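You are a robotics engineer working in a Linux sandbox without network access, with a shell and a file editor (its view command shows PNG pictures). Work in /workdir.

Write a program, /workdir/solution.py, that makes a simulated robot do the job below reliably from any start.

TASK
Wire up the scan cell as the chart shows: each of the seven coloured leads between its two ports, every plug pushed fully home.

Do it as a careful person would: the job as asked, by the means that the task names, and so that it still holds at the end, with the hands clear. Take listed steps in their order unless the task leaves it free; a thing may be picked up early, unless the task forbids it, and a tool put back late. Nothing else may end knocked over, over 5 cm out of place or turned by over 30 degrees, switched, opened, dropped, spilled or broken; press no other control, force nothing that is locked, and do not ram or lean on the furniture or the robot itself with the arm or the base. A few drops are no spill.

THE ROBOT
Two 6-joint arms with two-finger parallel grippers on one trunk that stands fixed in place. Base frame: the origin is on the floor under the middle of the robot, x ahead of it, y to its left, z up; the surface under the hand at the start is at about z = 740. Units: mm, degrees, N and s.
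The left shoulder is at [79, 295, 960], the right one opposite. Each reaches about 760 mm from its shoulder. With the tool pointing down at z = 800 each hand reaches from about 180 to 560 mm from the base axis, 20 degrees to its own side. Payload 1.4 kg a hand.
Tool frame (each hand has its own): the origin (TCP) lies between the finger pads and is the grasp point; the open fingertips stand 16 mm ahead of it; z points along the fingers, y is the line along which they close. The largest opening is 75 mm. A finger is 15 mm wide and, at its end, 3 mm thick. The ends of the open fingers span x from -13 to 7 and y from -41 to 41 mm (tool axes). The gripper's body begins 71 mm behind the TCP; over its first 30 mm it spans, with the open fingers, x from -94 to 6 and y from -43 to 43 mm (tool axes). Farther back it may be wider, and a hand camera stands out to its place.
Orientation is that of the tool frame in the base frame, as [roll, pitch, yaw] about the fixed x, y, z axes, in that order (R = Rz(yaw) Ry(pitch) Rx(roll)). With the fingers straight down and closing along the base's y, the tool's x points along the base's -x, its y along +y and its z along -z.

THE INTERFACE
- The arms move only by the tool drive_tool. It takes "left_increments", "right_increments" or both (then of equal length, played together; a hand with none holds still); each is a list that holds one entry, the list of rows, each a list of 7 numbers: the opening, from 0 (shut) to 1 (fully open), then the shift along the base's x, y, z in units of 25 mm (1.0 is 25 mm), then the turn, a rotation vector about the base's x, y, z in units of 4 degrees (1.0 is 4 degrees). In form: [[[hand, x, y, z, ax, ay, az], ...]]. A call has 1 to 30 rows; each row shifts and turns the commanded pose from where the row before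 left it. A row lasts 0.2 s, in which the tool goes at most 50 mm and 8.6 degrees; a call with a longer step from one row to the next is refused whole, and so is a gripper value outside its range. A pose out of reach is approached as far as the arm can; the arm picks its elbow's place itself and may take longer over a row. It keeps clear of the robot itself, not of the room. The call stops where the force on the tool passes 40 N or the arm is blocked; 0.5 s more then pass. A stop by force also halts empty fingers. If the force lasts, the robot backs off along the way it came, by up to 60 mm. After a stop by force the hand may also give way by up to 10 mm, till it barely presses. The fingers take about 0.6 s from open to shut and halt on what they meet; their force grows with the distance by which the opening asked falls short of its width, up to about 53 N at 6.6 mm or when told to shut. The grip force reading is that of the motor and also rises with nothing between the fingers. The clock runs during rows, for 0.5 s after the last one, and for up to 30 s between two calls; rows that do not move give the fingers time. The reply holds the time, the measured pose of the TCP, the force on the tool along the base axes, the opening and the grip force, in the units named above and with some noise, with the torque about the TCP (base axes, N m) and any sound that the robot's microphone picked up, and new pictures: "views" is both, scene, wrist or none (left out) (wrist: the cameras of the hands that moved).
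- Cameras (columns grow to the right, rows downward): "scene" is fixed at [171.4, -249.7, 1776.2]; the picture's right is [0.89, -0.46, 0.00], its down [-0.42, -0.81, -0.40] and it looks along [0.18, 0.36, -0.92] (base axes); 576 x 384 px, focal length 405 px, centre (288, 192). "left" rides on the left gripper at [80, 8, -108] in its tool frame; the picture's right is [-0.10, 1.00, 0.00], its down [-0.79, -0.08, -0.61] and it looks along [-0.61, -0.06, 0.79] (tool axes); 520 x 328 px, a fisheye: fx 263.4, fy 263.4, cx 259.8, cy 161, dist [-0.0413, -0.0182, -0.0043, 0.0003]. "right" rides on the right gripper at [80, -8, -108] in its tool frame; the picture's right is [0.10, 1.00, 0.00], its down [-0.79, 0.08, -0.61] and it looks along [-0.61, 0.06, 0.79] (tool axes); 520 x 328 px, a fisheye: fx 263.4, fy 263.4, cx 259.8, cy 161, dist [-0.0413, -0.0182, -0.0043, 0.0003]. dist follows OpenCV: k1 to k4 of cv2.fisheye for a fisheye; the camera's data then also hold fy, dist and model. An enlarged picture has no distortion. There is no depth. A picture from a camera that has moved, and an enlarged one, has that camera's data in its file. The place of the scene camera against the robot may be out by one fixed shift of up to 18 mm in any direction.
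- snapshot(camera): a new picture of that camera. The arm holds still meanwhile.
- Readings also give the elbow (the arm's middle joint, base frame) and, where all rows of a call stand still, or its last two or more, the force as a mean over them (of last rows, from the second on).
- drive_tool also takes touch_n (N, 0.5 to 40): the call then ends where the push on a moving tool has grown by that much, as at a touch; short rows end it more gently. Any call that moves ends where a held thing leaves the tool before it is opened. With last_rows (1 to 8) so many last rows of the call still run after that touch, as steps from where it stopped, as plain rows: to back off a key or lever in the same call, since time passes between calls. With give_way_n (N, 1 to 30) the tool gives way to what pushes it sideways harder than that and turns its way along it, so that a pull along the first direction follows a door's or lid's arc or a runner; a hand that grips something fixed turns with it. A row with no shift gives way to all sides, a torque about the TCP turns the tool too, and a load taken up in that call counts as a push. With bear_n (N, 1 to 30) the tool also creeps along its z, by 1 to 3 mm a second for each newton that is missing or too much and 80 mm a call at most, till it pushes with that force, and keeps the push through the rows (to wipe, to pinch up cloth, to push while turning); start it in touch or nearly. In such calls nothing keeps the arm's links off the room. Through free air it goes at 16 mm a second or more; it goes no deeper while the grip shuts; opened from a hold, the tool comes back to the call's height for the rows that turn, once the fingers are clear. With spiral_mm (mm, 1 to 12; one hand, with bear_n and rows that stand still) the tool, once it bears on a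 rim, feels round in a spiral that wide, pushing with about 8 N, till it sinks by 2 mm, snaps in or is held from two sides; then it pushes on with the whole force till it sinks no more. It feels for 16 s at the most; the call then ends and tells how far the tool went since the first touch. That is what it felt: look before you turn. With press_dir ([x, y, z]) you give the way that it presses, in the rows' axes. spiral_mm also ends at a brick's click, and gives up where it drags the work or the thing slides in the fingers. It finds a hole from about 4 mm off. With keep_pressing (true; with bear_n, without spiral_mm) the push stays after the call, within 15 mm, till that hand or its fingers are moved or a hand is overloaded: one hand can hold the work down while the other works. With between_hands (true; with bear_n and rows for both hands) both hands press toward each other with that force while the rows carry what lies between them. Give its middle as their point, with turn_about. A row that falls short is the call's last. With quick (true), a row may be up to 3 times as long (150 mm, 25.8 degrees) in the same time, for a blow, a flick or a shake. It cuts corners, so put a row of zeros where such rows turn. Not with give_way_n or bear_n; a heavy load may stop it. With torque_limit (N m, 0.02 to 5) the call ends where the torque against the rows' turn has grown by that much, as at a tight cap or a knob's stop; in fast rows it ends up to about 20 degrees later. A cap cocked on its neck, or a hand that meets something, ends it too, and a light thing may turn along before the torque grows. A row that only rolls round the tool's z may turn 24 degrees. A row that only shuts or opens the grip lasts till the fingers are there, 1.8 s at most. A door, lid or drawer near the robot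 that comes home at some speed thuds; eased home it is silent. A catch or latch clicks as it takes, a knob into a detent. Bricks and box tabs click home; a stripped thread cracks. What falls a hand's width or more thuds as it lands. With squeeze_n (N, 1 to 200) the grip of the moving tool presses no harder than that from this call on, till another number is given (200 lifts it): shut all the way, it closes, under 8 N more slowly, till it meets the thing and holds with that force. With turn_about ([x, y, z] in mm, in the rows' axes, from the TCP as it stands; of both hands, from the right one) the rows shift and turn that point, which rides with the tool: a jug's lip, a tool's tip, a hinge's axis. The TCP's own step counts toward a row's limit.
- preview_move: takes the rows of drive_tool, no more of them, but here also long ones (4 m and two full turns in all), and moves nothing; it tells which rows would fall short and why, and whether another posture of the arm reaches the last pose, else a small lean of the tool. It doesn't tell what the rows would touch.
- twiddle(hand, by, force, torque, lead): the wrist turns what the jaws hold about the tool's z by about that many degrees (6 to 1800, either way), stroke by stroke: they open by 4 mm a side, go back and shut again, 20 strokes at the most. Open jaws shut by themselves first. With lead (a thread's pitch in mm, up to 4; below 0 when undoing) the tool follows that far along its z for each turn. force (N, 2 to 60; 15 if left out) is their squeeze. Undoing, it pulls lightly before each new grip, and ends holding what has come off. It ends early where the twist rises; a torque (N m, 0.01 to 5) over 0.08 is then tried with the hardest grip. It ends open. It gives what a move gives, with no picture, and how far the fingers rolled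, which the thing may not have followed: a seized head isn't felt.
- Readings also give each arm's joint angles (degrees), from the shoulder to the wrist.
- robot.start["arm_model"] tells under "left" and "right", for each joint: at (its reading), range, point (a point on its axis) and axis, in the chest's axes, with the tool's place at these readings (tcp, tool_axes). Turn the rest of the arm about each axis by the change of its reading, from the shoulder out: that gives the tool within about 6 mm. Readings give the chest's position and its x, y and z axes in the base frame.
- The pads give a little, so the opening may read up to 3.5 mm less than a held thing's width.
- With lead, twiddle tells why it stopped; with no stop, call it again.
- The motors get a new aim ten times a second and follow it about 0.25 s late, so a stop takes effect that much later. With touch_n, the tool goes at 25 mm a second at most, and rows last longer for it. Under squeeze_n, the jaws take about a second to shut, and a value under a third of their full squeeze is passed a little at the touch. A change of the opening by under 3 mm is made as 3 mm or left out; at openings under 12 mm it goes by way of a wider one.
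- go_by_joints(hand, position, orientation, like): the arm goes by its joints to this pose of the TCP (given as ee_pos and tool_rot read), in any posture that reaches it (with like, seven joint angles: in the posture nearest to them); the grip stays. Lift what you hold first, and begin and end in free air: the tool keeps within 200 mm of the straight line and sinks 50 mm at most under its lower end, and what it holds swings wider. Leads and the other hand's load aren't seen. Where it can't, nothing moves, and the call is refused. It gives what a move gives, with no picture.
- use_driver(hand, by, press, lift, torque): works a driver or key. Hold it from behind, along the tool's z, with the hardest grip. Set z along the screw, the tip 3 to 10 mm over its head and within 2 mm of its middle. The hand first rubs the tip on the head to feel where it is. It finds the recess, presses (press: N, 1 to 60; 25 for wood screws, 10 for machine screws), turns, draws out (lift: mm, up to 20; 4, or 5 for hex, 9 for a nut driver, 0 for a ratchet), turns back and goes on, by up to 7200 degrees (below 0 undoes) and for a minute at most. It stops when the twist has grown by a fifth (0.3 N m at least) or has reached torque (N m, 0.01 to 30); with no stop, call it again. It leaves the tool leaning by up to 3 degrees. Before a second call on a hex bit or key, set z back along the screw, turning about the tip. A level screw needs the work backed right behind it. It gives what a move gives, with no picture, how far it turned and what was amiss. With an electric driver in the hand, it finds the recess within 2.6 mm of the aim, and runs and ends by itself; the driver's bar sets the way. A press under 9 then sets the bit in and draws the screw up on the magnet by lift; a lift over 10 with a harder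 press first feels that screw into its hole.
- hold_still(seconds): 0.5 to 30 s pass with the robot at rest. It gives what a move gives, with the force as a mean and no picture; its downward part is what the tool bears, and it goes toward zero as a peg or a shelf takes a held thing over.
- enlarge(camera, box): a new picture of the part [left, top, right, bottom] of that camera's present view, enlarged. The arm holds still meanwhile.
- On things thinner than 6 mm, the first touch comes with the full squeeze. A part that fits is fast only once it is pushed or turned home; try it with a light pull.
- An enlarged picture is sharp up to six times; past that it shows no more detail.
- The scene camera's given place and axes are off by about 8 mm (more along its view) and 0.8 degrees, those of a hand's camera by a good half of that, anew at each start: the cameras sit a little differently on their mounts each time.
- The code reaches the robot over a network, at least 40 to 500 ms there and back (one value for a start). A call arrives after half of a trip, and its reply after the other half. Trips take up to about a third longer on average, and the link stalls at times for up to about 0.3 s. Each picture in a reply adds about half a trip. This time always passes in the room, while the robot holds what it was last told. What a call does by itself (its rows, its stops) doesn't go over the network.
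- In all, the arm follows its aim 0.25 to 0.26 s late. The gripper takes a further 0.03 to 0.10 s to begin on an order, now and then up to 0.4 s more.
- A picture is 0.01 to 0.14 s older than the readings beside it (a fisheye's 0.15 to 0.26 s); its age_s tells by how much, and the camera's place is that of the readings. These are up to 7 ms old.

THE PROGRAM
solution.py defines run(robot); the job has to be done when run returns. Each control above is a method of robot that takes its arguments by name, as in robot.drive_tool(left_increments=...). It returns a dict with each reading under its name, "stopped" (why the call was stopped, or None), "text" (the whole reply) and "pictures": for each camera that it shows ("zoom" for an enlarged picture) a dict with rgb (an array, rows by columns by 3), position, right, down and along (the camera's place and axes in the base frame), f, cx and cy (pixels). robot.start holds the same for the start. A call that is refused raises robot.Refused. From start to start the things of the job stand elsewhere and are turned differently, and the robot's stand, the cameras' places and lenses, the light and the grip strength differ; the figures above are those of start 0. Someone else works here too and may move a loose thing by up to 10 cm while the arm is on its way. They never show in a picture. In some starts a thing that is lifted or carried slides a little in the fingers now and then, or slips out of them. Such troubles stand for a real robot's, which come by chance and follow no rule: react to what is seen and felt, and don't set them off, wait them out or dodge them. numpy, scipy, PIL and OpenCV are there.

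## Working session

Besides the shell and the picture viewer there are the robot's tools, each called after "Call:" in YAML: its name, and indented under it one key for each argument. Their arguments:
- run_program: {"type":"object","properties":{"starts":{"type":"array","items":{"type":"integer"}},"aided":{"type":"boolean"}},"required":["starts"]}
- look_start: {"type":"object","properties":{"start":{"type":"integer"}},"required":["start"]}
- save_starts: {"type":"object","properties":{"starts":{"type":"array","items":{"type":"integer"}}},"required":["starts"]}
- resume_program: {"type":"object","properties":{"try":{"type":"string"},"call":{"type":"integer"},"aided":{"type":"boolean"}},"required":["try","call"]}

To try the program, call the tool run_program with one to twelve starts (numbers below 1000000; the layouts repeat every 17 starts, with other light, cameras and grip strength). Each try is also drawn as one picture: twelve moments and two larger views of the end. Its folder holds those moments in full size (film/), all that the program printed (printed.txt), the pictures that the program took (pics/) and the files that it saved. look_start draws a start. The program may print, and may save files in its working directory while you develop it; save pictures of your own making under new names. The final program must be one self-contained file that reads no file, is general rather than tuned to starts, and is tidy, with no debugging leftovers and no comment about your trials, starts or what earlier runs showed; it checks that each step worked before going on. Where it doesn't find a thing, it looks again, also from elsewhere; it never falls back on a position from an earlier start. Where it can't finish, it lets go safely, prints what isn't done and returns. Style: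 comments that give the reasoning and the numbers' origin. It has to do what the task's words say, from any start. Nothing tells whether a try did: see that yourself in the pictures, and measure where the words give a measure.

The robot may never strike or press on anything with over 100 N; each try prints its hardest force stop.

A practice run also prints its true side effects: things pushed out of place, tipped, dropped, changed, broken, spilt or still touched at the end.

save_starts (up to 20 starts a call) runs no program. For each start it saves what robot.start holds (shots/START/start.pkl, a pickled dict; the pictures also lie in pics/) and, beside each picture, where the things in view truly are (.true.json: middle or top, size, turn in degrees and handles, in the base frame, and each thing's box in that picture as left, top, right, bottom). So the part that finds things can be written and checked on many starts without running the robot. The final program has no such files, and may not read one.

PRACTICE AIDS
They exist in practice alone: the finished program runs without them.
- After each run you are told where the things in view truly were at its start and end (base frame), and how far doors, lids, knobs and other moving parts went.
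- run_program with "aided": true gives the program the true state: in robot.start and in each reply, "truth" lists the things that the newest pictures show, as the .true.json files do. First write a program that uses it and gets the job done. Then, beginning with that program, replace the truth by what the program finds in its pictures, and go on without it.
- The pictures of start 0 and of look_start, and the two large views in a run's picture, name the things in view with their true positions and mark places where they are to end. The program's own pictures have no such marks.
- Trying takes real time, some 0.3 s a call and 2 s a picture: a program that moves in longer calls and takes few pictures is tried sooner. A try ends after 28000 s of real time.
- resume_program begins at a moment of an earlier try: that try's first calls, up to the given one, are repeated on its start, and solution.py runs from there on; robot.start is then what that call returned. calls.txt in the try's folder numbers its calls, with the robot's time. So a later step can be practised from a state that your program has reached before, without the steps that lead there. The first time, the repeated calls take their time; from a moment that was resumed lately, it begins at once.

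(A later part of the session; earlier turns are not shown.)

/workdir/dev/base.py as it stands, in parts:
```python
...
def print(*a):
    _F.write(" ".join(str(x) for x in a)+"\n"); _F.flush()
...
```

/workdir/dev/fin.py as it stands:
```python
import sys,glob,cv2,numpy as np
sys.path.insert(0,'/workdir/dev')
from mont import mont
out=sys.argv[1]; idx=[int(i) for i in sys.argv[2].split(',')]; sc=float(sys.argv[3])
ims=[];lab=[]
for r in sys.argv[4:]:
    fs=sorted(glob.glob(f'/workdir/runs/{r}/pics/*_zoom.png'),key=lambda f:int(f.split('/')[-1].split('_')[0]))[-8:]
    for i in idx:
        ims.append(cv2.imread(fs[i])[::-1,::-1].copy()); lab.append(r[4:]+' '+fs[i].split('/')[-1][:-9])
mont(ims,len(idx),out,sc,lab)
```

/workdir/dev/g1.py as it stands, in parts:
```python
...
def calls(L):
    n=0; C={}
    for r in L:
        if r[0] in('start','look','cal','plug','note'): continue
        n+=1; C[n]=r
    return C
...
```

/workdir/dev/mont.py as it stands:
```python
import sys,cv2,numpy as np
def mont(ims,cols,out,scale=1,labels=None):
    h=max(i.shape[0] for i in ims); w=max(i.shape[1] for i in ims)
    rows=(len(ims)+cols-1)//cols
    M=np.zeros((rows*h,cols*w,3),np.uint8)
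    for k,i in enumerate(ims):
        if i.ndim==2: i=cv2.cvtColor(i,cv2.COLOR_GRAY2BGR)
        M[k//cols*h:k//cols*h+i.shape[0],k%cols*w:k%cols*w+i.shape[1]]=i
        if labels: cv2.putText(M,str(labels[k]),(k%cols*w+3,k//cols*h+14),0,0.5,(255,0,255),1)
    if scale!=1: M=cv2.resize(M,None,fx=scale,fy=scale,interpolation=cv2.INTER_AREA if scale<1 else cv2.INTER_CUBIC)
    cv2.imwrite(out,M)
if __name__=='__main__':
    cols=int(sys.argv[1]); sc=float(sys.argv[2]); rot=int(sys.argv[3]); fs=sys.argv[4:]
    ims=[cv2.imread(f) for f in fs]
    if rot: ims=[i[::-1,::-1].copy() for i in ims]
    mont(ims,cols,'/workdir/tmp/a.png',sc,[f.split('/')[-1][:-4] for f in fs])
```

View /workdir/tmp/a.png

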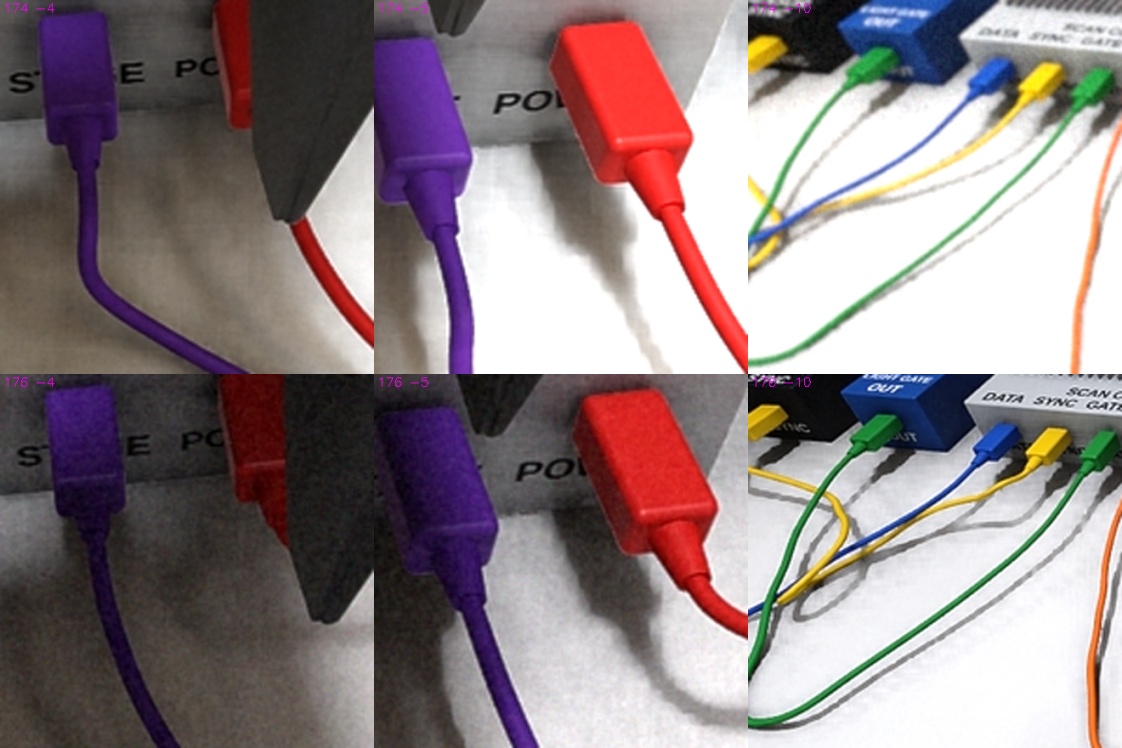

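Call:
run_program:
  starts: [181,182,183,184,185,186,187,188,189,190,191,192]

```text
start 181: the program ran to its end; ended at 1115 s after 557 calls; force stops 0; side effects: none; picture: runs/037_start181/film.png
truly, at the start (base frame, mm): blue lead middle [363.0, 45.0, 745.0]; blue plug middle [469.0, 121.0, 746.0], turned -67.0 degrees; blue plug middle [490.0, 84.0, 747.0], turned -64.0 degrees; yellow lead middle [291.0, -219.0, 743.0]; yellow plug middle [411.0, -162.0, 746.0], turned -74.0 degrees; yellow plug middle [423.0, -202.0, 746.0], turned -74.0 degrees; green lead middle [371.0, 216.0, 743.0]; green plug middle [501.0, 242.0, 746.0], turned -88.0 degrees; green plug middle [503.0, 200.0, 746.0], turned -88.0 degrees; orange lead middle [365.0, 46.0, 744.0]; orange plug middle [491.0, 8.0, 746.0], turned -114.0 degrees; orange plug middle [474.0, -30.0, 746.0], turned -115.0 degrees; purple lead middle [331.0, -330.0, 744.0]; purple plug middle [445.0, -391.0, 746.0], turned -128.0 degrees; purple plug middle [419.0, -425.0, 746.0], turned -127.0 degrees; red lead middle [392.0, -130.0, 743.0]
truly, at the end (base frame, mm): blue lead middle [430.0, 153.0, 758.0]; blue plug middle [544.0, 275.0, 772.0], turned -88.0 degrees; blue plug middle [544.0, 45.0, 772.0], turned -91.0 degrees; yellow lead middle [429.0, 119.0, 754.0]; yellow plug middle [545.0, 234.0, 772.0], turned -90.0 degrees; yellow plug middle [545.0, 5.0, 772.0], turned -90.0 degrees; green lead middle [421.0, 48.0, 755.0]; green plug middle [545.0, 140.0, 772.0], turned -90.0 degrees; green plug middle [545.0, -35.0, 772.0], turned -90.0 degrees; orange lead middle [421.0, -158.0, 755.0]; orange plug middle [545.0, -75.0, 772.0], turned -90.0 degrees; orange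 plug middle [545.0, -245.0, 772.0], turned -90.0 degrees; purple lead middle [427.0, -222.0, 751.0]; purple plug middle [542.0, -115.0, 771.0], turned -90.0 degrees; purple plug middle [542.0, -329.0, 772.0], turned -90.0 degrees; red lead middle [449.0, -291.0, 755.0]

start 182: the program ran to its end; ended at 876 s after 402 calls; force stops 0; side effects: none; picture: runs/037_start182/film.png
truly, at the start (base frame, mm): blue lead middle [300.0, 189.0, 743.0]; blue plug middle [431.0, 172.0, 746.0], turned -106.0 degrees; blue plug middle [419.0, 132.0, 746.0], turned -106.0 degrees; yellow lead middle [315.0, -116.0, 744.0]; yellow plug middle [436.0, -161.0, 746.0], turned -118.0 degrees; yellow plug middle [422.0, -197.0, 746.0], turned -122.0 degrees; green lead middle [368.0, 257.0, 743.0]; green plug middle [494.0, 299.0, 746.0], turned -81.0 degrees; green plug middle [501.0, 258.0, 746.0], turned -81.0 degrees; orange lead middle [304.0, 13.0, 743.0]; orange plug middle [418.0, 79.0, 746.0], turned -67.0 degrees; orange plug middle [434.0, 40.0, 746.0], turned -70.0 degrees; purple lead middle [307.0, -397.0, 743.0]; purple plug middle [437.0, -392.0, 746.0], turned -97.0 degrees; purple plug middle [432.0, -434.0, 746.0], turned -97.0 degrees; red lead middle [319.0, -53.0, 743.0]
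truly, at the end (base frame, mm): blue lead middle [429.0, 209.0, 754.0]; blue plug middle [545.0, 326.0, 772.0], turned -90.0 degrees; blue plug middle [544.0, 95.0, 772.0], turned -90.0 degrees; yellow lead middle [428.0, 169.0, 755.0]; yellow plug middle [545.0, 284.0, 772.0], turned -90.0 degrees; yellow plug middle [545.0, 55.0, 772.0], turned -90.0 degrees; green lead middle [421.0, 107.0, 754.0]; green plug middle [545.0, 190.0, 772.0], turned -90.0 degrees; green plug middle [545.0, 15.0, 772.0], turned -91.0 degrees; orange lead middle [421.0, -113.0, 755.0]; orange plug middle [545.0, -25.0, 772.0], turned -90.0 degrees; orange plug middle [545.0, -195.0, 772.0], turned -90.0 degrees; purple lead middle [429.0, -173.0, 750.0]; purple plug middle [542.0, -66.0, 772.0], turned -89.0 degrees; purple plug middle [542.0, -279.0, 772.0], turned -90.0 degrees; red lead middle [477.0, -259.0, 758.0]

start 183: the program ran to its end; ended at 882 s after 458 calls; force stops 0; side effects: none; picture: runs/037_start183/film.png
truly, at the start (base frame, mm): blue lead middle [379.0, 333.0, 744.0]; blue plug middle [509.0, 298.0, 746.0], turned -117.0 degrees; blue plug middle [483.0, 253.0, 746.0], turned -113.0 degrees; yellow lead middle [328.0, -66.0, 743.0]; yellow plug middle [459.0, -47.0, 746.0], turned -91.0 degrees; yellow plug middle [458.0, -89.0, 746.0], turned -91.0 degrees; green lead middle [334.0, 313.0, 743.0]; green plug middle [438.0, 398.0, 747.0], turned -60.0 degrees; green plug middle [456.0, 361.0, 747.0], turned -59.0 degrees; orange lead middle [292.0, 131.0, 743.0]; orange plug middle [430.0, 148.0, 746.0], turned -84.0 degrees; orange plug middle [413.0, 113.0, 746.0], turned -82.0 degrees; purple lead middle [376.0, -279.0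, 743.0]; purple plug middle [498.0, -321.0, 746.0], turned -118.0 degrees; purple plug middle [478.0, -358.0, 746.0], turned -118.0 degrees; red lead middle [348.0, 52.0, 743.0]
truly, at the end (base frame, mm): blue lead middle [432.0, 316.0, 762.0]; blue plug middle [544.0, 426.0, 773.0], turned -89.0 degrees; blue plug middle [545.0, 195.0, 772.0], turned 90.0 degrees; yellow lead middle [448.0, 268.0, 758.0]; yellow plug middle [545.0, 155.0, 772.0], turned -90.0 degrees; yellow plug middle [545.0, 384.0, 772.0], turned -89.0 degrees; green lead middle [428.0, 188.0, 763.0]; green plug middle [545.0, 290.0, 772.0], turned 90.0 degrees; green plug middle [545.0, 115.0, 772.0], turned -90.0 degrees; orange lead middle [421.0, -9.0, 753.0]; orange plug middle [545.0, 75.0, 772.0], turned -90.0 degrees; orange plug middle [545.0, -95.0, 772.0], turned -90.0 degrees; purple lead middle [427.0, -70.0, 755.0]; purple plug middle [542.0, 35.0, 772.0], turned -90.0 degrees; purple plug middle [542.0, -179.0, 772.0], turned -90.0 degrees; red lead middle [442.0, -153.0, 751.0]

start 184: the program ran to its end; ended at 981 s after 482 calls; force stops 0; side effects: none; picture: runs/037_start184/film.png
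truly, at the start (base frame, mm): blue lead middle [365.0, 224.0, 743.0]; blue plug middle [486.0, 170.0, 746.0], turned -123.0 degrees; blue plug middle [463.0, 135.0, 746.0], turned -123.0 degrees; yellow lead middle [275.0, -112.0, 743.0]; yellow plug middle [407.0, -116.0, 746.0], turned -101.0 degrees; yellow plug middle [399.0, -157.0, 746.0], turned -101.0 degrees; green lead middle [340.0, 312.0, 743.0]; green plug middle [469.0, 281.0, 746.0], turned -113.0 degrees; green plug middle [452.0, 242.0, 746.0], turned -113.0 degrees; orange lead middle [379.0, 20.0, 743.0]; orange plug middle [496.0, 82.0, 746.0], turned -71.0 degrees; orange plug middle [510.0, 42.0, 746.0], turned -71.0 degrees; purple lead middle [280.0, -312.0, 743.0]; purple plug middle [406.0, -341.0, 746.0], turned -112.0 degrees; purple plug middle [391.0, -380.0, 746.0], turned -112.0 degrees; red lead middle [382.0, -111.0, 743.0]
truly, at the end (base frame, mm): blue lead middle [429.0, 210.0, 753.0]; blue plug middle [545.0, 326.0, 772.0], turned -90.0 degrees; blue plug middle [544.0, 95.0, 772.0], turned -90.0 degrees; yellow lead middle [428.0, 174.0, 754.0]; yellow plug middle [545.0, 284.0, 772.0], turned -90.0 degrees; yellow plug middle [545.0, 55.0, 772.0], turned -91.0 degrees; green lead middle [422.0, 97.0, 753.0]; green plug middle [545.0, 189.0, 772.0], turned -89.0 degrees; green plug middle [545.0, 15.0, 772.0], turned -90.0 degrees; orange lead middle [420.0, -115.0, 757.0]; orange plug middle [545.0, -25.0, 772.0], turned -90.0 degrees; orange plug middle [545.0, -195.0, 772.0], turned -90.0 degrees; purple lead middle [428.0, -171.0, 753.0]; purple plug middle [542.0, -65.0, 772.0], turned -90.0 degrees; purple plug middle [542.0, -279.0, 772.0], turned -90.0 degrees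; red lead middle [440.0, -249.0, 757.0]

start 185: the program ran to its end; ended at 930 s after 495 calls; force stops 2, the hardest at 40 N; side effects: none; picture: runs/037_start185/film.png
truly, at the start (base frame, mm): blue lead middle [348.0, 297.0, 743.0]; blue plug middle [482.0, 310.0, 746.0], turned -103.0 degrees; blue plug middle [472.0, 269.0, 746.0], turned -103.0 degrees; yellow lead middle [306.0, -43.0, 743.0]; yellow plug middle [437.0, -23.0, 746.0], turned -90.0 degrees; yellow plug middle [436.0, -65.0, 746.0], turned -90.0 degrees; green lead middle [260.0, 424.0, 742.0]; green plug middle [379.0, 365.0, 746.0], turned -126.0 degrees; green plug middle [354.0, 331.0, 746.0], turned -126.0 degrees; orange lead middle [346.0, 184.0, 743.0]; orange plug middle [478.0, 186.0, 746.0], turned -98.0 degrees; orange plug middle [472.0, 145.0, 746.0], turned -98.0 degrees; purple lead middle [332.0, -334.0, 743.0]; purple plug middle [439.0, -260.0, 746.0], turned -65.0 degrees; purple plug middle [457.0, -298.0, 746.0], turned -65.0 degrees; red lead middle [322.0, 65.0, 743.0]
truly, at the end (base frame, mm): blue lead middle [430.0, 307.0, 753.0]; blue plug middle [545.0, 426.0, 772.0], turned -89.0 degrees; blue plug middle [545.0, 195.0, 772.0], turned -90.0 degrees; yellow lead middle [446.0, 254.0, 763.0]; yellow plug middle [545.0, 155.0, 772.0], turned -90.0 degrees; yellow plug middle [545.0, 384.0, 772.0], turned -90.0 degrees; green lead middle [422.0, 204.0, 755.0]; green plug middle [545.0, 290.0, 772.0], turned -90.0 degrees; green plug middle [545.0, 115.0, 772.0], turned -90.0 degrees; orange lead middle [421.0, -9.0, 755.0]; orange plug middle [545.0, 75.0, 772.0], turned -90.0 degrees; orange plug middle [545.0, -95.0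, 772.0], turned -90.0 degrees; purple lead middle [429.0, -71.0, 750.0]; purple plug middle [542.0, 35.0, 772.0], turned -90.0 degrees; purple plug middle [542.0, -179.0, 772.0], turned -90.0 degrees; red lead middle [451.0, -152.0, 761.0]

start 186: the program ran to its end; ended at 960 s after 473 calls; force stops 0; side effects: none; picture: runs/037_start186/film.png
truly, at the start (base frame, mm): blue lead middle [317.0, 242.0, 743.0]; blue plug middle [447.0, 266.0, 746.0], turned -89.0 degrees; blue plug middle [448.0, 224.0, 746.0], turned -89.0 degrees; yellow lead middle [383.0, -125.0, 743.0]; yellow plug middle [515.0, -115.0, 746.0], turned -95.0 degrees; yellow plug middle [512.0, -157.0, 746.0], turned -95.0 degrees; green lead middle [335.0, 342.0, 743.0]; green plug middle [461.0, 382.0, 746.0], turned -81.0 degrees; green plug middle [467.0, 340.0, 746.0], turned -81.0 degrees; orange lead middle [336.0, 120.0, 743.0]; orange plug middle [466.0, 144.0, 746.0], turned -89.0 degrees; orange plug middle [467.0, 102.0, 746.0], turned -89.0 degrees; purple lead middle [271.0, -306.0, 743.0]; purple plug middle [397.0, -275.0, 746.0], turned -86.0 degrees; purple plug middle [401.0, -317.0, 746.0], turned -86.0 degrees; red lead middle [382.0, 48.0, 743.0]
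truly, at the end (base frame, mm): blue lead middle [429.0, 263.0, 755.0]; blue plug middle [545.0, 376.0, 772.0], turned -90.0 degrees; blue plug middle [544.0, 145.0, 772.0], turned -90.0 degrees; yellow lead middle [429.0, 221.0, 754.0]; yellow plug middle [545.0, 334.0, 772.0], turned -90.0 degrees; yellow plug middle [545.0, 105.0, 772.0], turned -90.0 degrees; green lead middle [421.0, 156.0, 755.0]; green plug middle [545.0, 240.0, 772.0], turned -90.0 degrees; green plug middle [545.0, 65.0, 772.0], turned -90.0 degrees; orange lead middle [421.0, -64.0, 754.0]; orange plug middle [545.0, 25.0, 772.0], turned -90.0 degrees; orange plug middle [545.0, -145.0, 772.0], turned -90.0 degrees; purple lead middle [427.0, -122.0, 754.0]; purple plug middle [542.0, -15.0, 772.0], turned -90.0 degrees; purple plug middle [542.0, -229.0, 772.0], turned -90.0 degrees; red lead middle [456.0, -201.0, 763.0]

start 187: the program ran to its end; ended at 955 s after 462 calls; force stops 0; side effects: none; picture: runs/037_start187/film.png
truly, at the start (base frame, mm): blue lead middle [329.0, 308.0, 743.0]; blue plug middle [461.0, 301.0, 746.0], turned -102.0 degrees; blue plug middle [452.0, 260.0, 746.0], turned -102.0 degrees; yellow lead middle [336.0, -82.0, 743.0]; yellow plug middle [454.0, -31.0, 746.0], turned -69.0 degrees; yellow plug middle [469.0, -71.0, 746.0], turned -69.0 degrees; green lead middle [384.0, 469.0, 743.0]; green plug middle [514.0, 445.0, 746.0], turned -110.0 degrees; green plug middle [500.0, 406.0, 746.0], turned -110.0 degrees; orange lead middle [348.0, 130.0, 743.0]; orange plug middle [478.0, 149.0, 746.0], turned -91.0 degrees; orange plug middle [478.0, 107.0, 746.0], turned -91.0 degrees; purple lead middle [264.0, -240.0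, 742.0]; purple plug middle [394.0, -247.0, 746.0], turned -102.0 degrees; purple plug middle [385.0, -288.0, 746.0], turned -102.0 degrees; red lead middle [353.0, -3.0, 743.0]
truly, at the end (base frame, mm): blue lead middle [429.0, 313.0, 754.0]; blue plug middle [544.0, 426.0, 772.0], turned -90.0 degrees; blue plug middle [544.0, 195.0, 772.0], turned -90.0 degrees; yellow lead middle [428.0, 271.0, 756.0]; yellow plug middle [545.0, 384.0, 772.0], turned -90.0 degrees; yellow plug middle [545.0, 155.0, 772.0], turned -90.0 degrees; green lead middle [421.0, 205.0, 755.0]; green plug middle [545.0, 290.0, 772.0], turned -90.0 degrees; green plug middle [545.0, 115.0, 772.0], turned -90.0 degrees; orange lead middle [421.0, -12.0, 754.0]; orange plug middle [545.0, 75.0, 772.0], turned -90.0 degrees; orange plug middle [545.0, -95.0, 772.0], turned -90.0 degrees; purple lead middle [428.0, -72.0, 754.0]; purple plug middle [542.0, 35.0, 772.0], turned -90.0 degrees; purple plug middle [542.0, -179.0, 772.0], turned -90.0 degrees; red lead middle [441.0, -153.0, 752.0]

start 188: the program ran to its end; ended at 1149 s after 603 calls; force stops 2, the hardest at 40 N; side effects: none; picture: runs/037_start188/film.png
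truly, at the start (base frame, mm): blue lead middle [347.0, 294.0, 743.0]; blue plug middle [479.0, 283.0, 746.0], turned -104.0 degrees; blue plug middle [469.0, 242.0, 746.0], turned -104.0 degrees; yellow lead middle [330.0, -98.0, 744.0]; yellow plug middle [451.0, -41.0, 746.0], turned -73.0 degrees; yellow plug middle [460.0, -83.0, 746.0], turned -77.0 degrees; green lead middle [347.0, 397.0, 743.0]; green plug middle [479.0, 378.0, 746.0], turned -107.0 degrees; green plug middle [466.0, 338.0, 746.0], turned -107.0 degrees; orange lead middle [367.0, 136.0, 743.0]; orange plug middle [490.0, 185.0, 746.0], turned -77.0 degrees; orange plug middle [499.0, 144.0, 746.0], turned -77.0 degrees; purple lead middle [373.0, -283.0, 743.0]; purple plug middle [500.0, -255.0, 746.0], turned -87.0 degrees; purple plug middle [502.0, -297.0, 746.0], turned -87.0 degrees; red lead middle [308.0, 55.0, 743.0]
truly, at the end (base frame, mm): blue lead middle [430.0, 310.0, 753.0]; blue plug middle [545.0, 426.0, 772.0], turned -90.0 degrees; blue plug middle [545.0, 195.0, 772.0], turned -90.0 degrees; yellow lead middle [429.0, 268.0, 754.0]; yellow plug middle [545.0, 384.0, 772.0], turned -90.0 degrees; yellow plug middle [545.0, 155.0, 772.0], turned -90.0 degrees; green lead middle [421.0, 197.0, 754.0]; green plug middle [545.0, 290.0, 772.0], turned -90.0 degrees; green plug middle [545.0, 115.0, 772.0], turned -90.0 degrees; orange lead middle [421.0, -15.0, 755.0]; orange plug middle [545.0, 75.0, 772.0], turned -90.0 degrees; orange plug middle [545.0, -95.0, 772.0], turned -90.0 degrees; purple lead middle [449.0, -70.0, 752.0]; purple plug middle [543.0, 35.0, 772.0], turned -90.0 degrees; purple plug middle [542.0, -179.0, 772.0], turned -90.0 degrees; red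 lead middle [452.0, -152.0, 762.0]

start 189: the program ran to its end; ended at 1005 s after 543 calls; force stops 0; side effects: none; picture: runs/037_start189/film.png
truly, at the start (base frame, mm): blue lead middle [376.0, 196.0, 743.0]; blue plug middle [488.0, 266.0, 746.0], turned -67.0 degrees; blue plug middle [505.0, 227.0, 746.0], turned -67.0 degrees; yellow lead middle [331.0, -77.0, 743.0]; yellow plug middle [459.0, -43.0, 746.0], turned -84.0 degrees; yellow plug middle [463.0, -84.0, 746.0], turned -84.0 degrees; green lead middle [347.0, 452.0, 743.0]; green plug middle [477.0, 429.0, 746.0], turned -109.0 degrees; green plug middle [463.0, 389.0, 746.0], turned -109.0 degrees; orange lead middle [375.0, 140.0, 745.0]; orange plug middle [511.0, 165.0, 746.0], turned -87.0 degrees; orange plug middle [497.0, 140.0, 746.0], turned -75.0 degrees; purple lead middle [294.0, -294.0, 743.0]; purple plug middle [419.0, -260.0, 746.0], turned -84.0 degrees; purple plug middle [423.0, -302.0, 746.0], turned -84.0 degrees; red lead middle [381.0, 104.0, 746.0]
truly, at the end (base frame, mm): blue lead middle [429.0, 310.0, 753.0]; blue plug middle [545.0, 426.0, 772.0], turned -89.0 degrees; blue plug middle [545.0, 195.0, 772.0], turned -90.0 degrees; yellow lead middle [445.0, 265.0, 758.0]; yellow plug middle [545.0, 155.0, 772.0], turned -90.0 degrees; yellow plug middle [545.0, 384.0, 772.0], turned -90.0 degrees; green lead middle [422.0, 215.0, 756.0]; green plug middle [545.0, 290.0, 772.0], turned -90.0 degrees; green plug middle [545.0, 115.0, 772.0], turned -90.0 degrees; orange lead middle [422.0, -5.0, 755.0]; orange plug middle [545.0, 75.0, 772.0], turned -90.0 degrees; orange plug middle [545.0, -95.0, 772.0], turned -90.0 degrees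; purple lead middle [459.0, -71.0, 761.0]; purple plug middle [542.0, 35.0, 772.0], turned -90.0 degrees; purple plug middle [542.0, -179.0, 772.0], turned -90.0 degrees; red lead middle [438.0, -147.0, 759.0]

start 190: the program ran to its end; ended at 1702 s after 725 calls; force stops 1, the hardest at 40 N; side effects: none; picture: runs/037_start190/film.png
truly, at the start (base frame, mm): blue lead middle [374.0, 143.0, 743.0]; blue plug middle [471.0, 233.0, 746.0], turned -56.0 degrees; blue plug middle [494.0, 198.0, 746.0], turned -57.0 degrees; yellow lead middle [356.0, -42.0, 743.0]; yellow plug middle [478.0, -101.0, 746.0], turned -126.0 degrees; yellow plug middle [449.0, -132.0, 746.0], turned -119.0 degrees; green lead middle [317.0, 315.0, 743.0]; green plug middle [448.0, 338.0, 746.0], turned -89.0 degrees; green plug middle [449.0, 296.0, 746.0], turned -89.0 degrees; orange lead middle [301.0, 84.0, 744.0]; orange plug middle [428.0, 111.0, 747.0], turned -88.0 degrees; orange plug middle [434.0, 69.0, 746.0], turned -88.0 degrees; purple lead middle [294.0, -296.0, 743.0]; purple plug middle [424.0, -333.0, 746.0], turned -110.0 degrees; purple plug middle [397.0, -363.0, 746.0], turned -108.0 degrees; red lead middle [342.0, -17.0, 745.0]
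truly, at the end (base frame, mm): blue lead middle [429.0, 260.0, 753.0]; blue plug middle [545.0, 376.0, 772.0], turned -90.0 degrees; blue plug middle [545.0, 145.0, 772.0], turned -90.0 degrees; yellow lead middle [451.0, 202.0, 788.0]; yellow plug middle [545.0, 105.0, 772.0], turned -90.0 degrees; yellow plug middle [545.0, 334.0, 772.0], turned -89.0 degrees; green lead middle [422.0, 149.0, 754.0]; green plug middle [545.0, 240.0, 772.0], turned -90.0 degrees; green plug middle [545.0, 65.0, 772.0], turned -90.0 degrees; orange lead middle [421.0, -64.0, 757.0]; orange plug middle [545.0, 25.0, 772.0], turned -90.0 degrees; orange plug middle [545.0, -145.0, 772.0], turned -90.0 degrees; purple lead middle [447.0, -132.0, 757.0]; purple plug middle [543.0, -15.0, 772.0], turned -90.0 degrees; purple plug middle [542.0, -229.0, 772.0], turned -90.0 degrees; red lead middle [460.0, -177.0, 766.0]

start 191: the program ran to its end; ended at 1089 s after 530 calls; force stops 0; side effects: none; picture: runs/037_start191/film.png
truly, at the start (base frame, mm): blue lead middle [289.0, 269.0, 743.0]; blue plug middle [419.0, 300.0, 746.0], turned -79.0 degrees; blue plug middle [415.0, 283.0, 746.0], turned -78.0 degrees; yellow lead middle [327.0, -46.0, 743.0]; yellow plug middle [455.0, -11.0, 746.0], turned -84.0 degrees; yellow plug middle [459.0, -53.0, 746.0], turned -84.0 degrees; green lead middle [349.0, 460.0, 743.0]; green plug middle [479.0, 434.0, 746.0], turned -111.0 degrees; green plug middle [464.0, 394.0, 746.0], turned -111.0 degrees; orange lead middle [376.0, 212.0, 743.0]; orange plug middle [506.0, 229.0, 746.0], turned -87.0 degrees; orange plug middle [507.0, 187.0, 746.0], turned -93.0 degrees; purple lead middle [344.0, -287.0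, 743.0]; purple plug middle [474.0, -284.0, 746.0], turned -98.0 degrees; purple plug middle [468.0, -326.0, 746.0], turned -98.0 degrees; red lead middle [363.0, 92.0, 743.0]
truly, at the end (base frame, mm): blue lead middle [430.0, 314.0, 755.0]; blue plug middle [545.0, 426.0, 772.0], turned -90.0 degrees; blue plug middle [544.0, 195.0, 772.0], turned -90.0 degrees; yellow lead middle [448.0, 268.0, 755.0]; yellow plug middle [545.0, 155.0, 772.0], turned -91.0 degrees; yellow plug middle [545.0, 384.0, 772.0], turned -89.0 degrees; green lead middle [421.0, 205.0, 755.0]; green plug middle [545.0, 290.0, 772.0], turned -90.0 degrees; green plug middle [545.0, 115.0, 772.0], turned -90.0 degrees; orange lead middle [421.0, -7.0, 755.0]; orange plug middle [545.0, 75.0, 772.0], turned -90.0 degrees; orange plug middle [545.0, -95.0, 772.0], turned -90.0 degrees; purple lead middle [451.0, -68.0, 754.0]; purple plug middle [543.0, 35.0, 772.0], turned -90.0 degrees; purple plug middle [542.0, -179.0, 772.0], turned -90.0 degrees; red lead middle [467.0, -155.0, 760.0]

start 192: the program ran to its end; ended at 891 s after 471 calls; force stops 0; side effects: none; picture: runs/037_start192/film.png
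truly, at the start (base frame, mm): blue lead middle [345.0, 201.0, 743.0]; blue plug middle [477.0, 211.0, 746.0], turned -95.0 degrees; blue plug middle [474.0, 169.0, 746.0], turned -95.0 degrees; yellow lead middle [381.0, -147.0, 743.0]; yellow plug middle [512.0, -130.0, 746.0], turned -92.0 degrees; yellow plug middle [511.0, -172.0, 746.0], turned -92.0 degrees; green lead middle [342.0, 273.0, 743.0]; green plug middle [470.0, 309.0, 746.0], turned -84.0 degrees; green plug middle [474.0, 267.0, 746.0], turned -84.0 degrees; orange lead middle [363.0, 113.0, 743.0]; orange plug middle [494.0, 130.0, 746.0], turned -92.0 degrees; orange plug middle [493.0, 88.0, 746.0], turned -92.0 degrees; purple lead middle [371.0, -344.0, 743.0]; purple plug middle [500.0, -336.0, 746.0], turned -96.0 degrees; purple plug middle [496.0, -378.0, 746.0], turned -96.0 degrees; red lead middle [342.0, -23.0, 743.0]
truly, at the end (base frame, mm): blue lead middle [430.0, 259.0, 753.0]; blue plug middle [545.0, 376.0, 772.0], turned -90.0 degrees; blue plug middle [545.0, 145.0, 772.0], turned -90.0 degrees; yellow lead middle [428.0, 221.0, 755.0]; yellow plug middle [545.0, 334.0, 772.0], turned -90.0 degrees; yellow plug middle [545.0, 105.0, 772.0], turned -90.0 degrees; green lead middle [421.0, 149.0, 754.0]; green plug middle [545.0, 240.0, 772.0], turned -90.0 degrees; green plug middle [545.0, 65.0, 772.0], turned -90.0 degrees; orange lead middle [421.0, -64.0, 755.0]; orange plug middle [545.0, 25.0, 772.0], turned -90.0 degrees; orange plug middle [545.0, -145.0, 772.0], turned -90.0 degrees; purple lead middle [449.0, -121.0, 752.0]; purple plug middle [542.0, -15.0, 772.0], turned -90.0 degrees; purple plug middle [542.0, -229.0, 772.0], turned -90.0 degrees; red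 lead middle [452.0, -202.0, 762.0]
```

```bash
cd /workdir; cat runs/037_*/printed.txt | wc -c; cmp solution.py runs/037_start181/solution.py && echo same; python3 dev/fin.py tmp/a.png 4,6,7 0.75 037_start181 037_start182 037_start183 037_start184 037_start185 037_start186; python3 dev/fin.py tmp/b.png 4,6,7 0.75 037_start187 037_start188 037_start189 037_start190 037_start191 037_start192; python3 - <<'P'
for s in range(181,193):
    L=[l.split() for l in open(f'/workdir/runs/037_start{s}/calls.txt')]
    t=''.join(a[3][0] for a in L if a and a[0].isdigit())
    R=t.split('eeee')[1:]
    print(s,'rounds',len(R),''.join('V' if 'dededede' in r else '.' for r in R))
P
```

```text
0
same
181 rounds 22 ...................VVV
182 rounds 17 ................V
183 rounds 19 .................VV
184 rounds 19 .................VV
185 rounds 18 ................VV
186 rounds 19 .................VV
187 rounds 18 ................VV
188 rounds 24 .....................VVV
189 rounds 24 ......................VV
190 rounds 26 ........................VV
191 rounds 23 .....................VV
192 rounds 19 ................VVV
```

View /workdir/tmp/a.png

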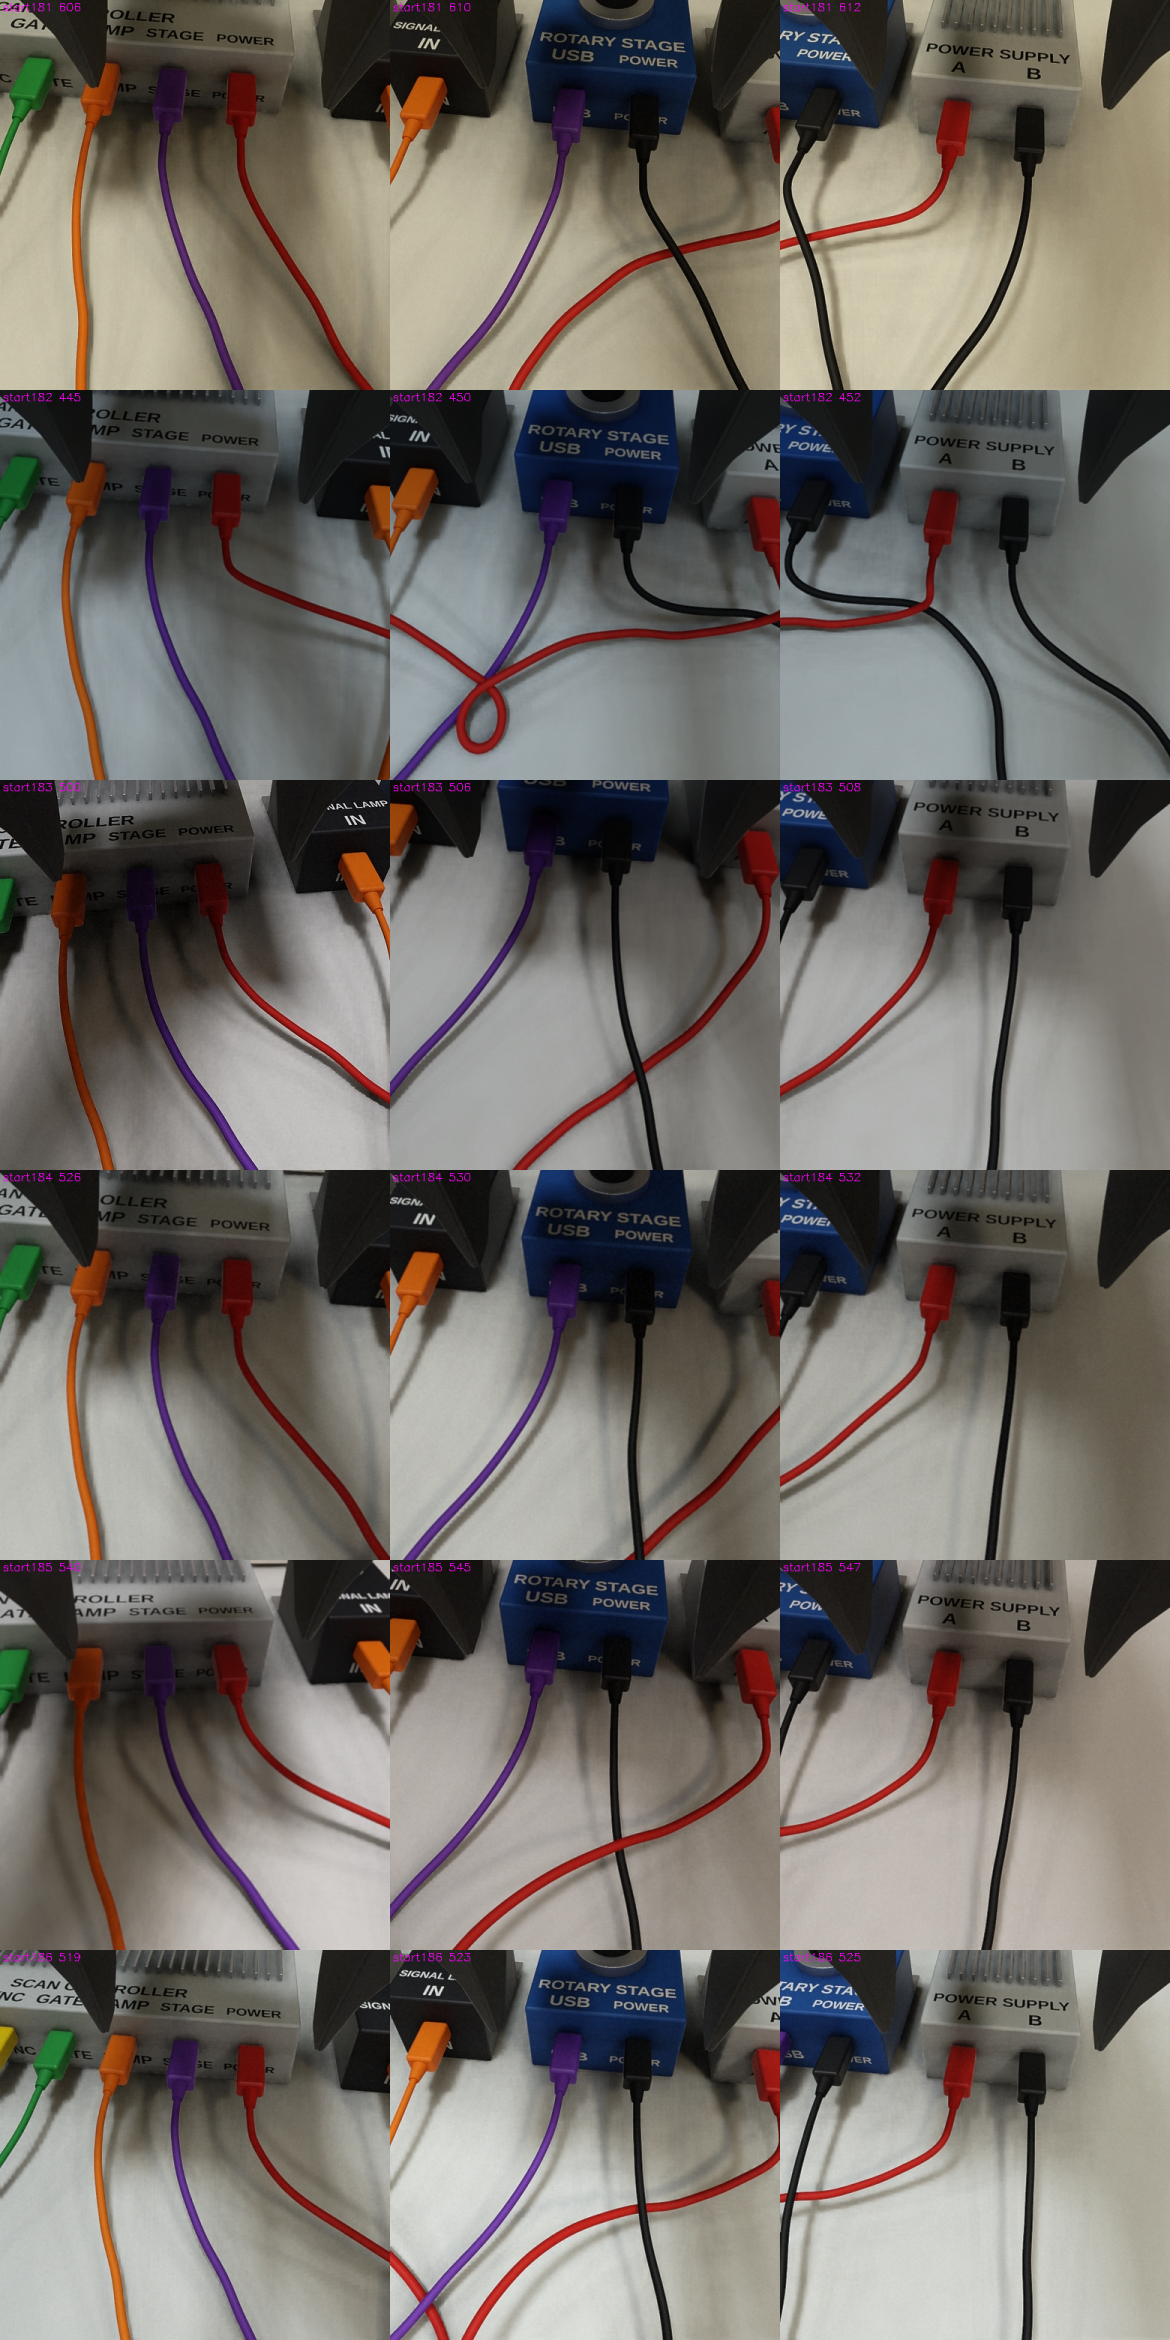

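View /workdir/tmp/b.png

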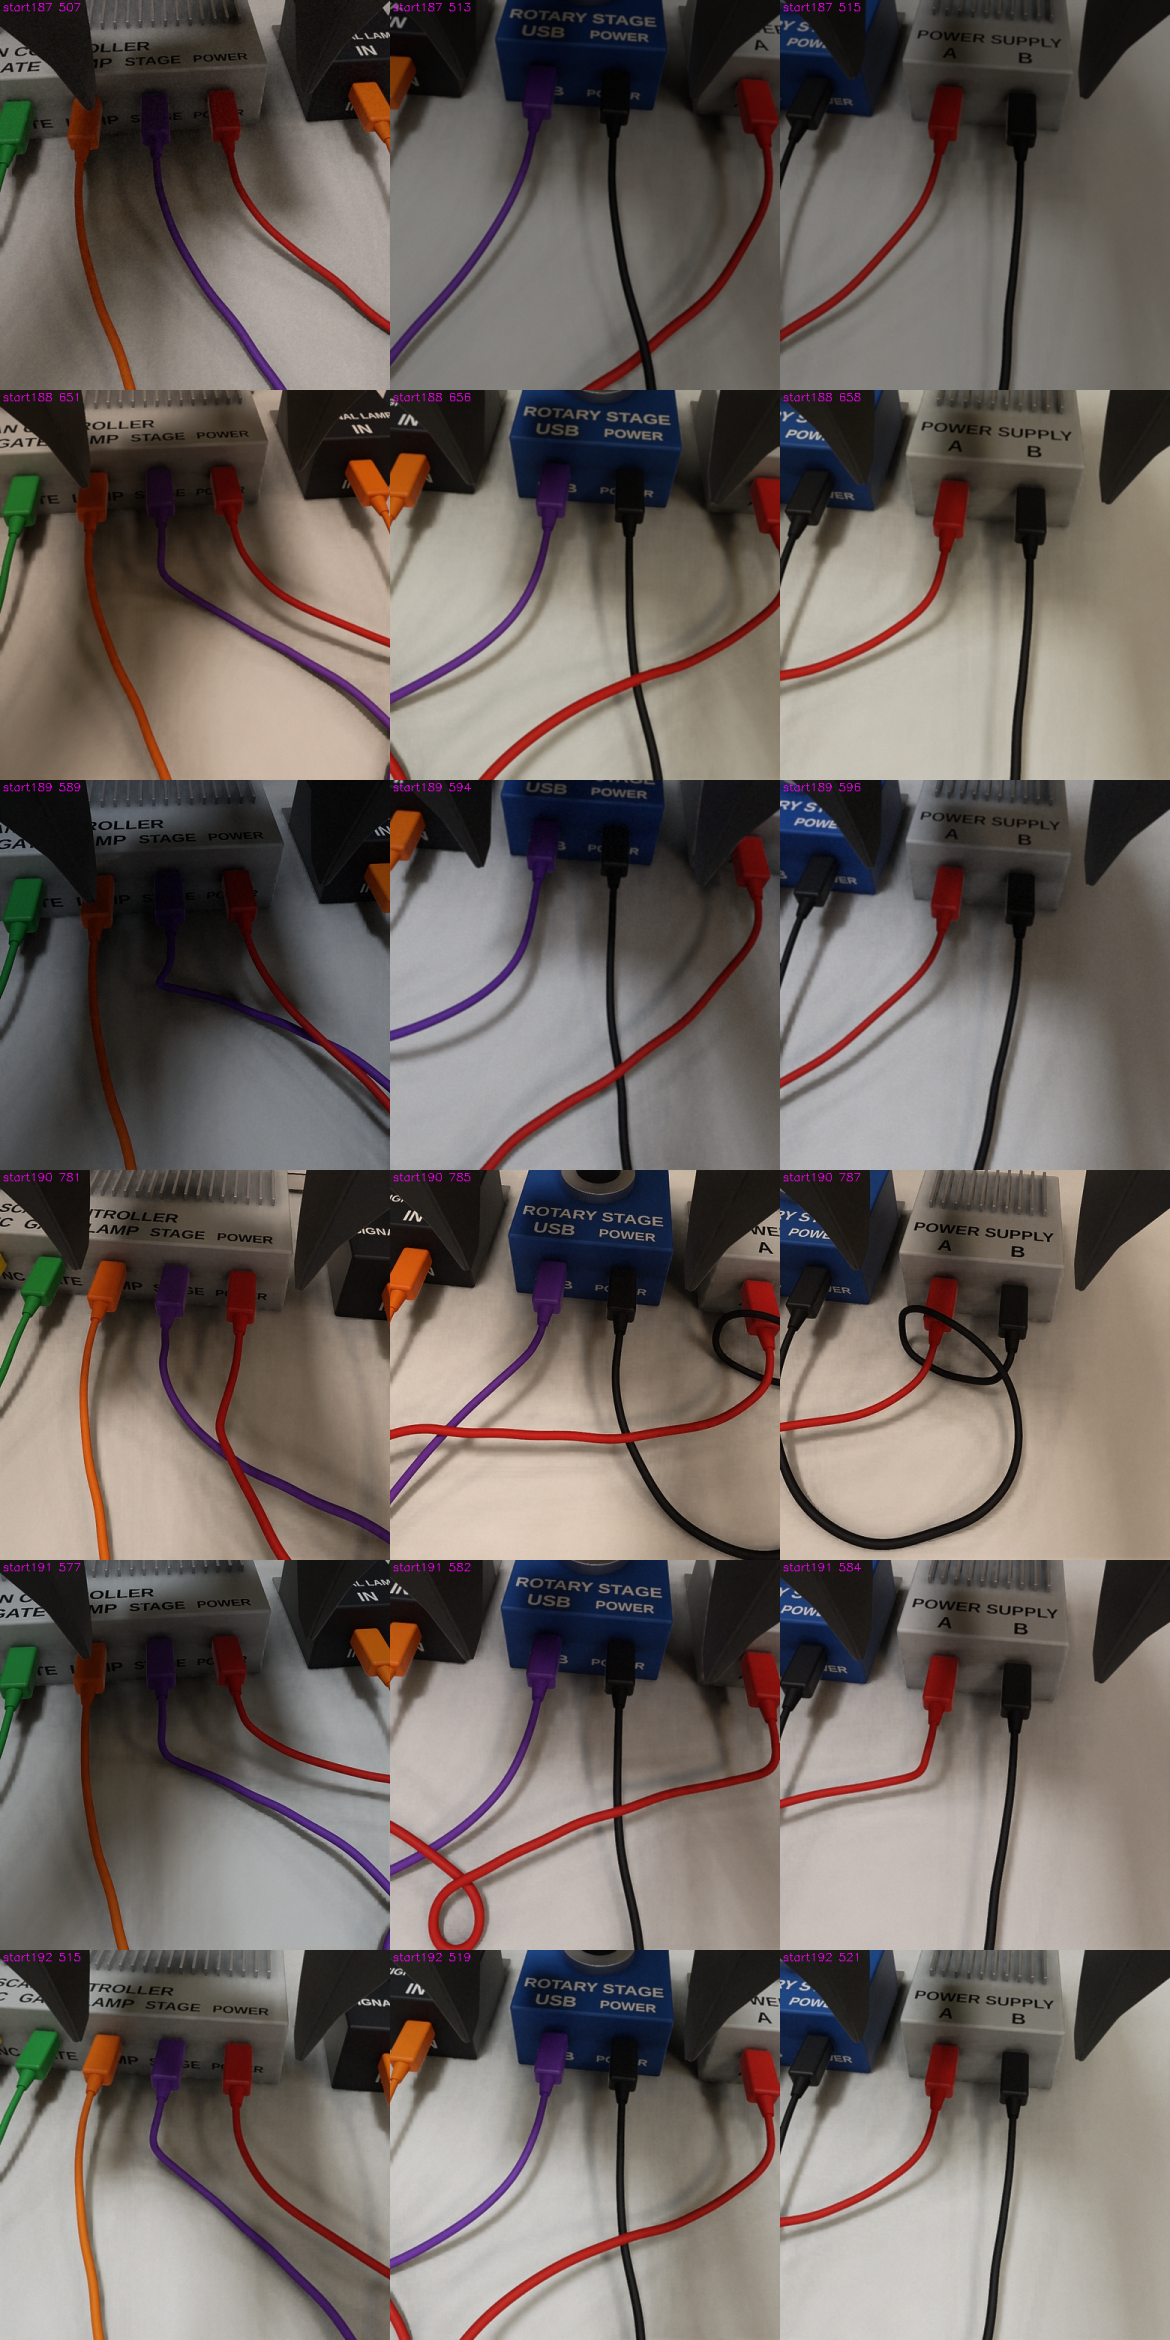

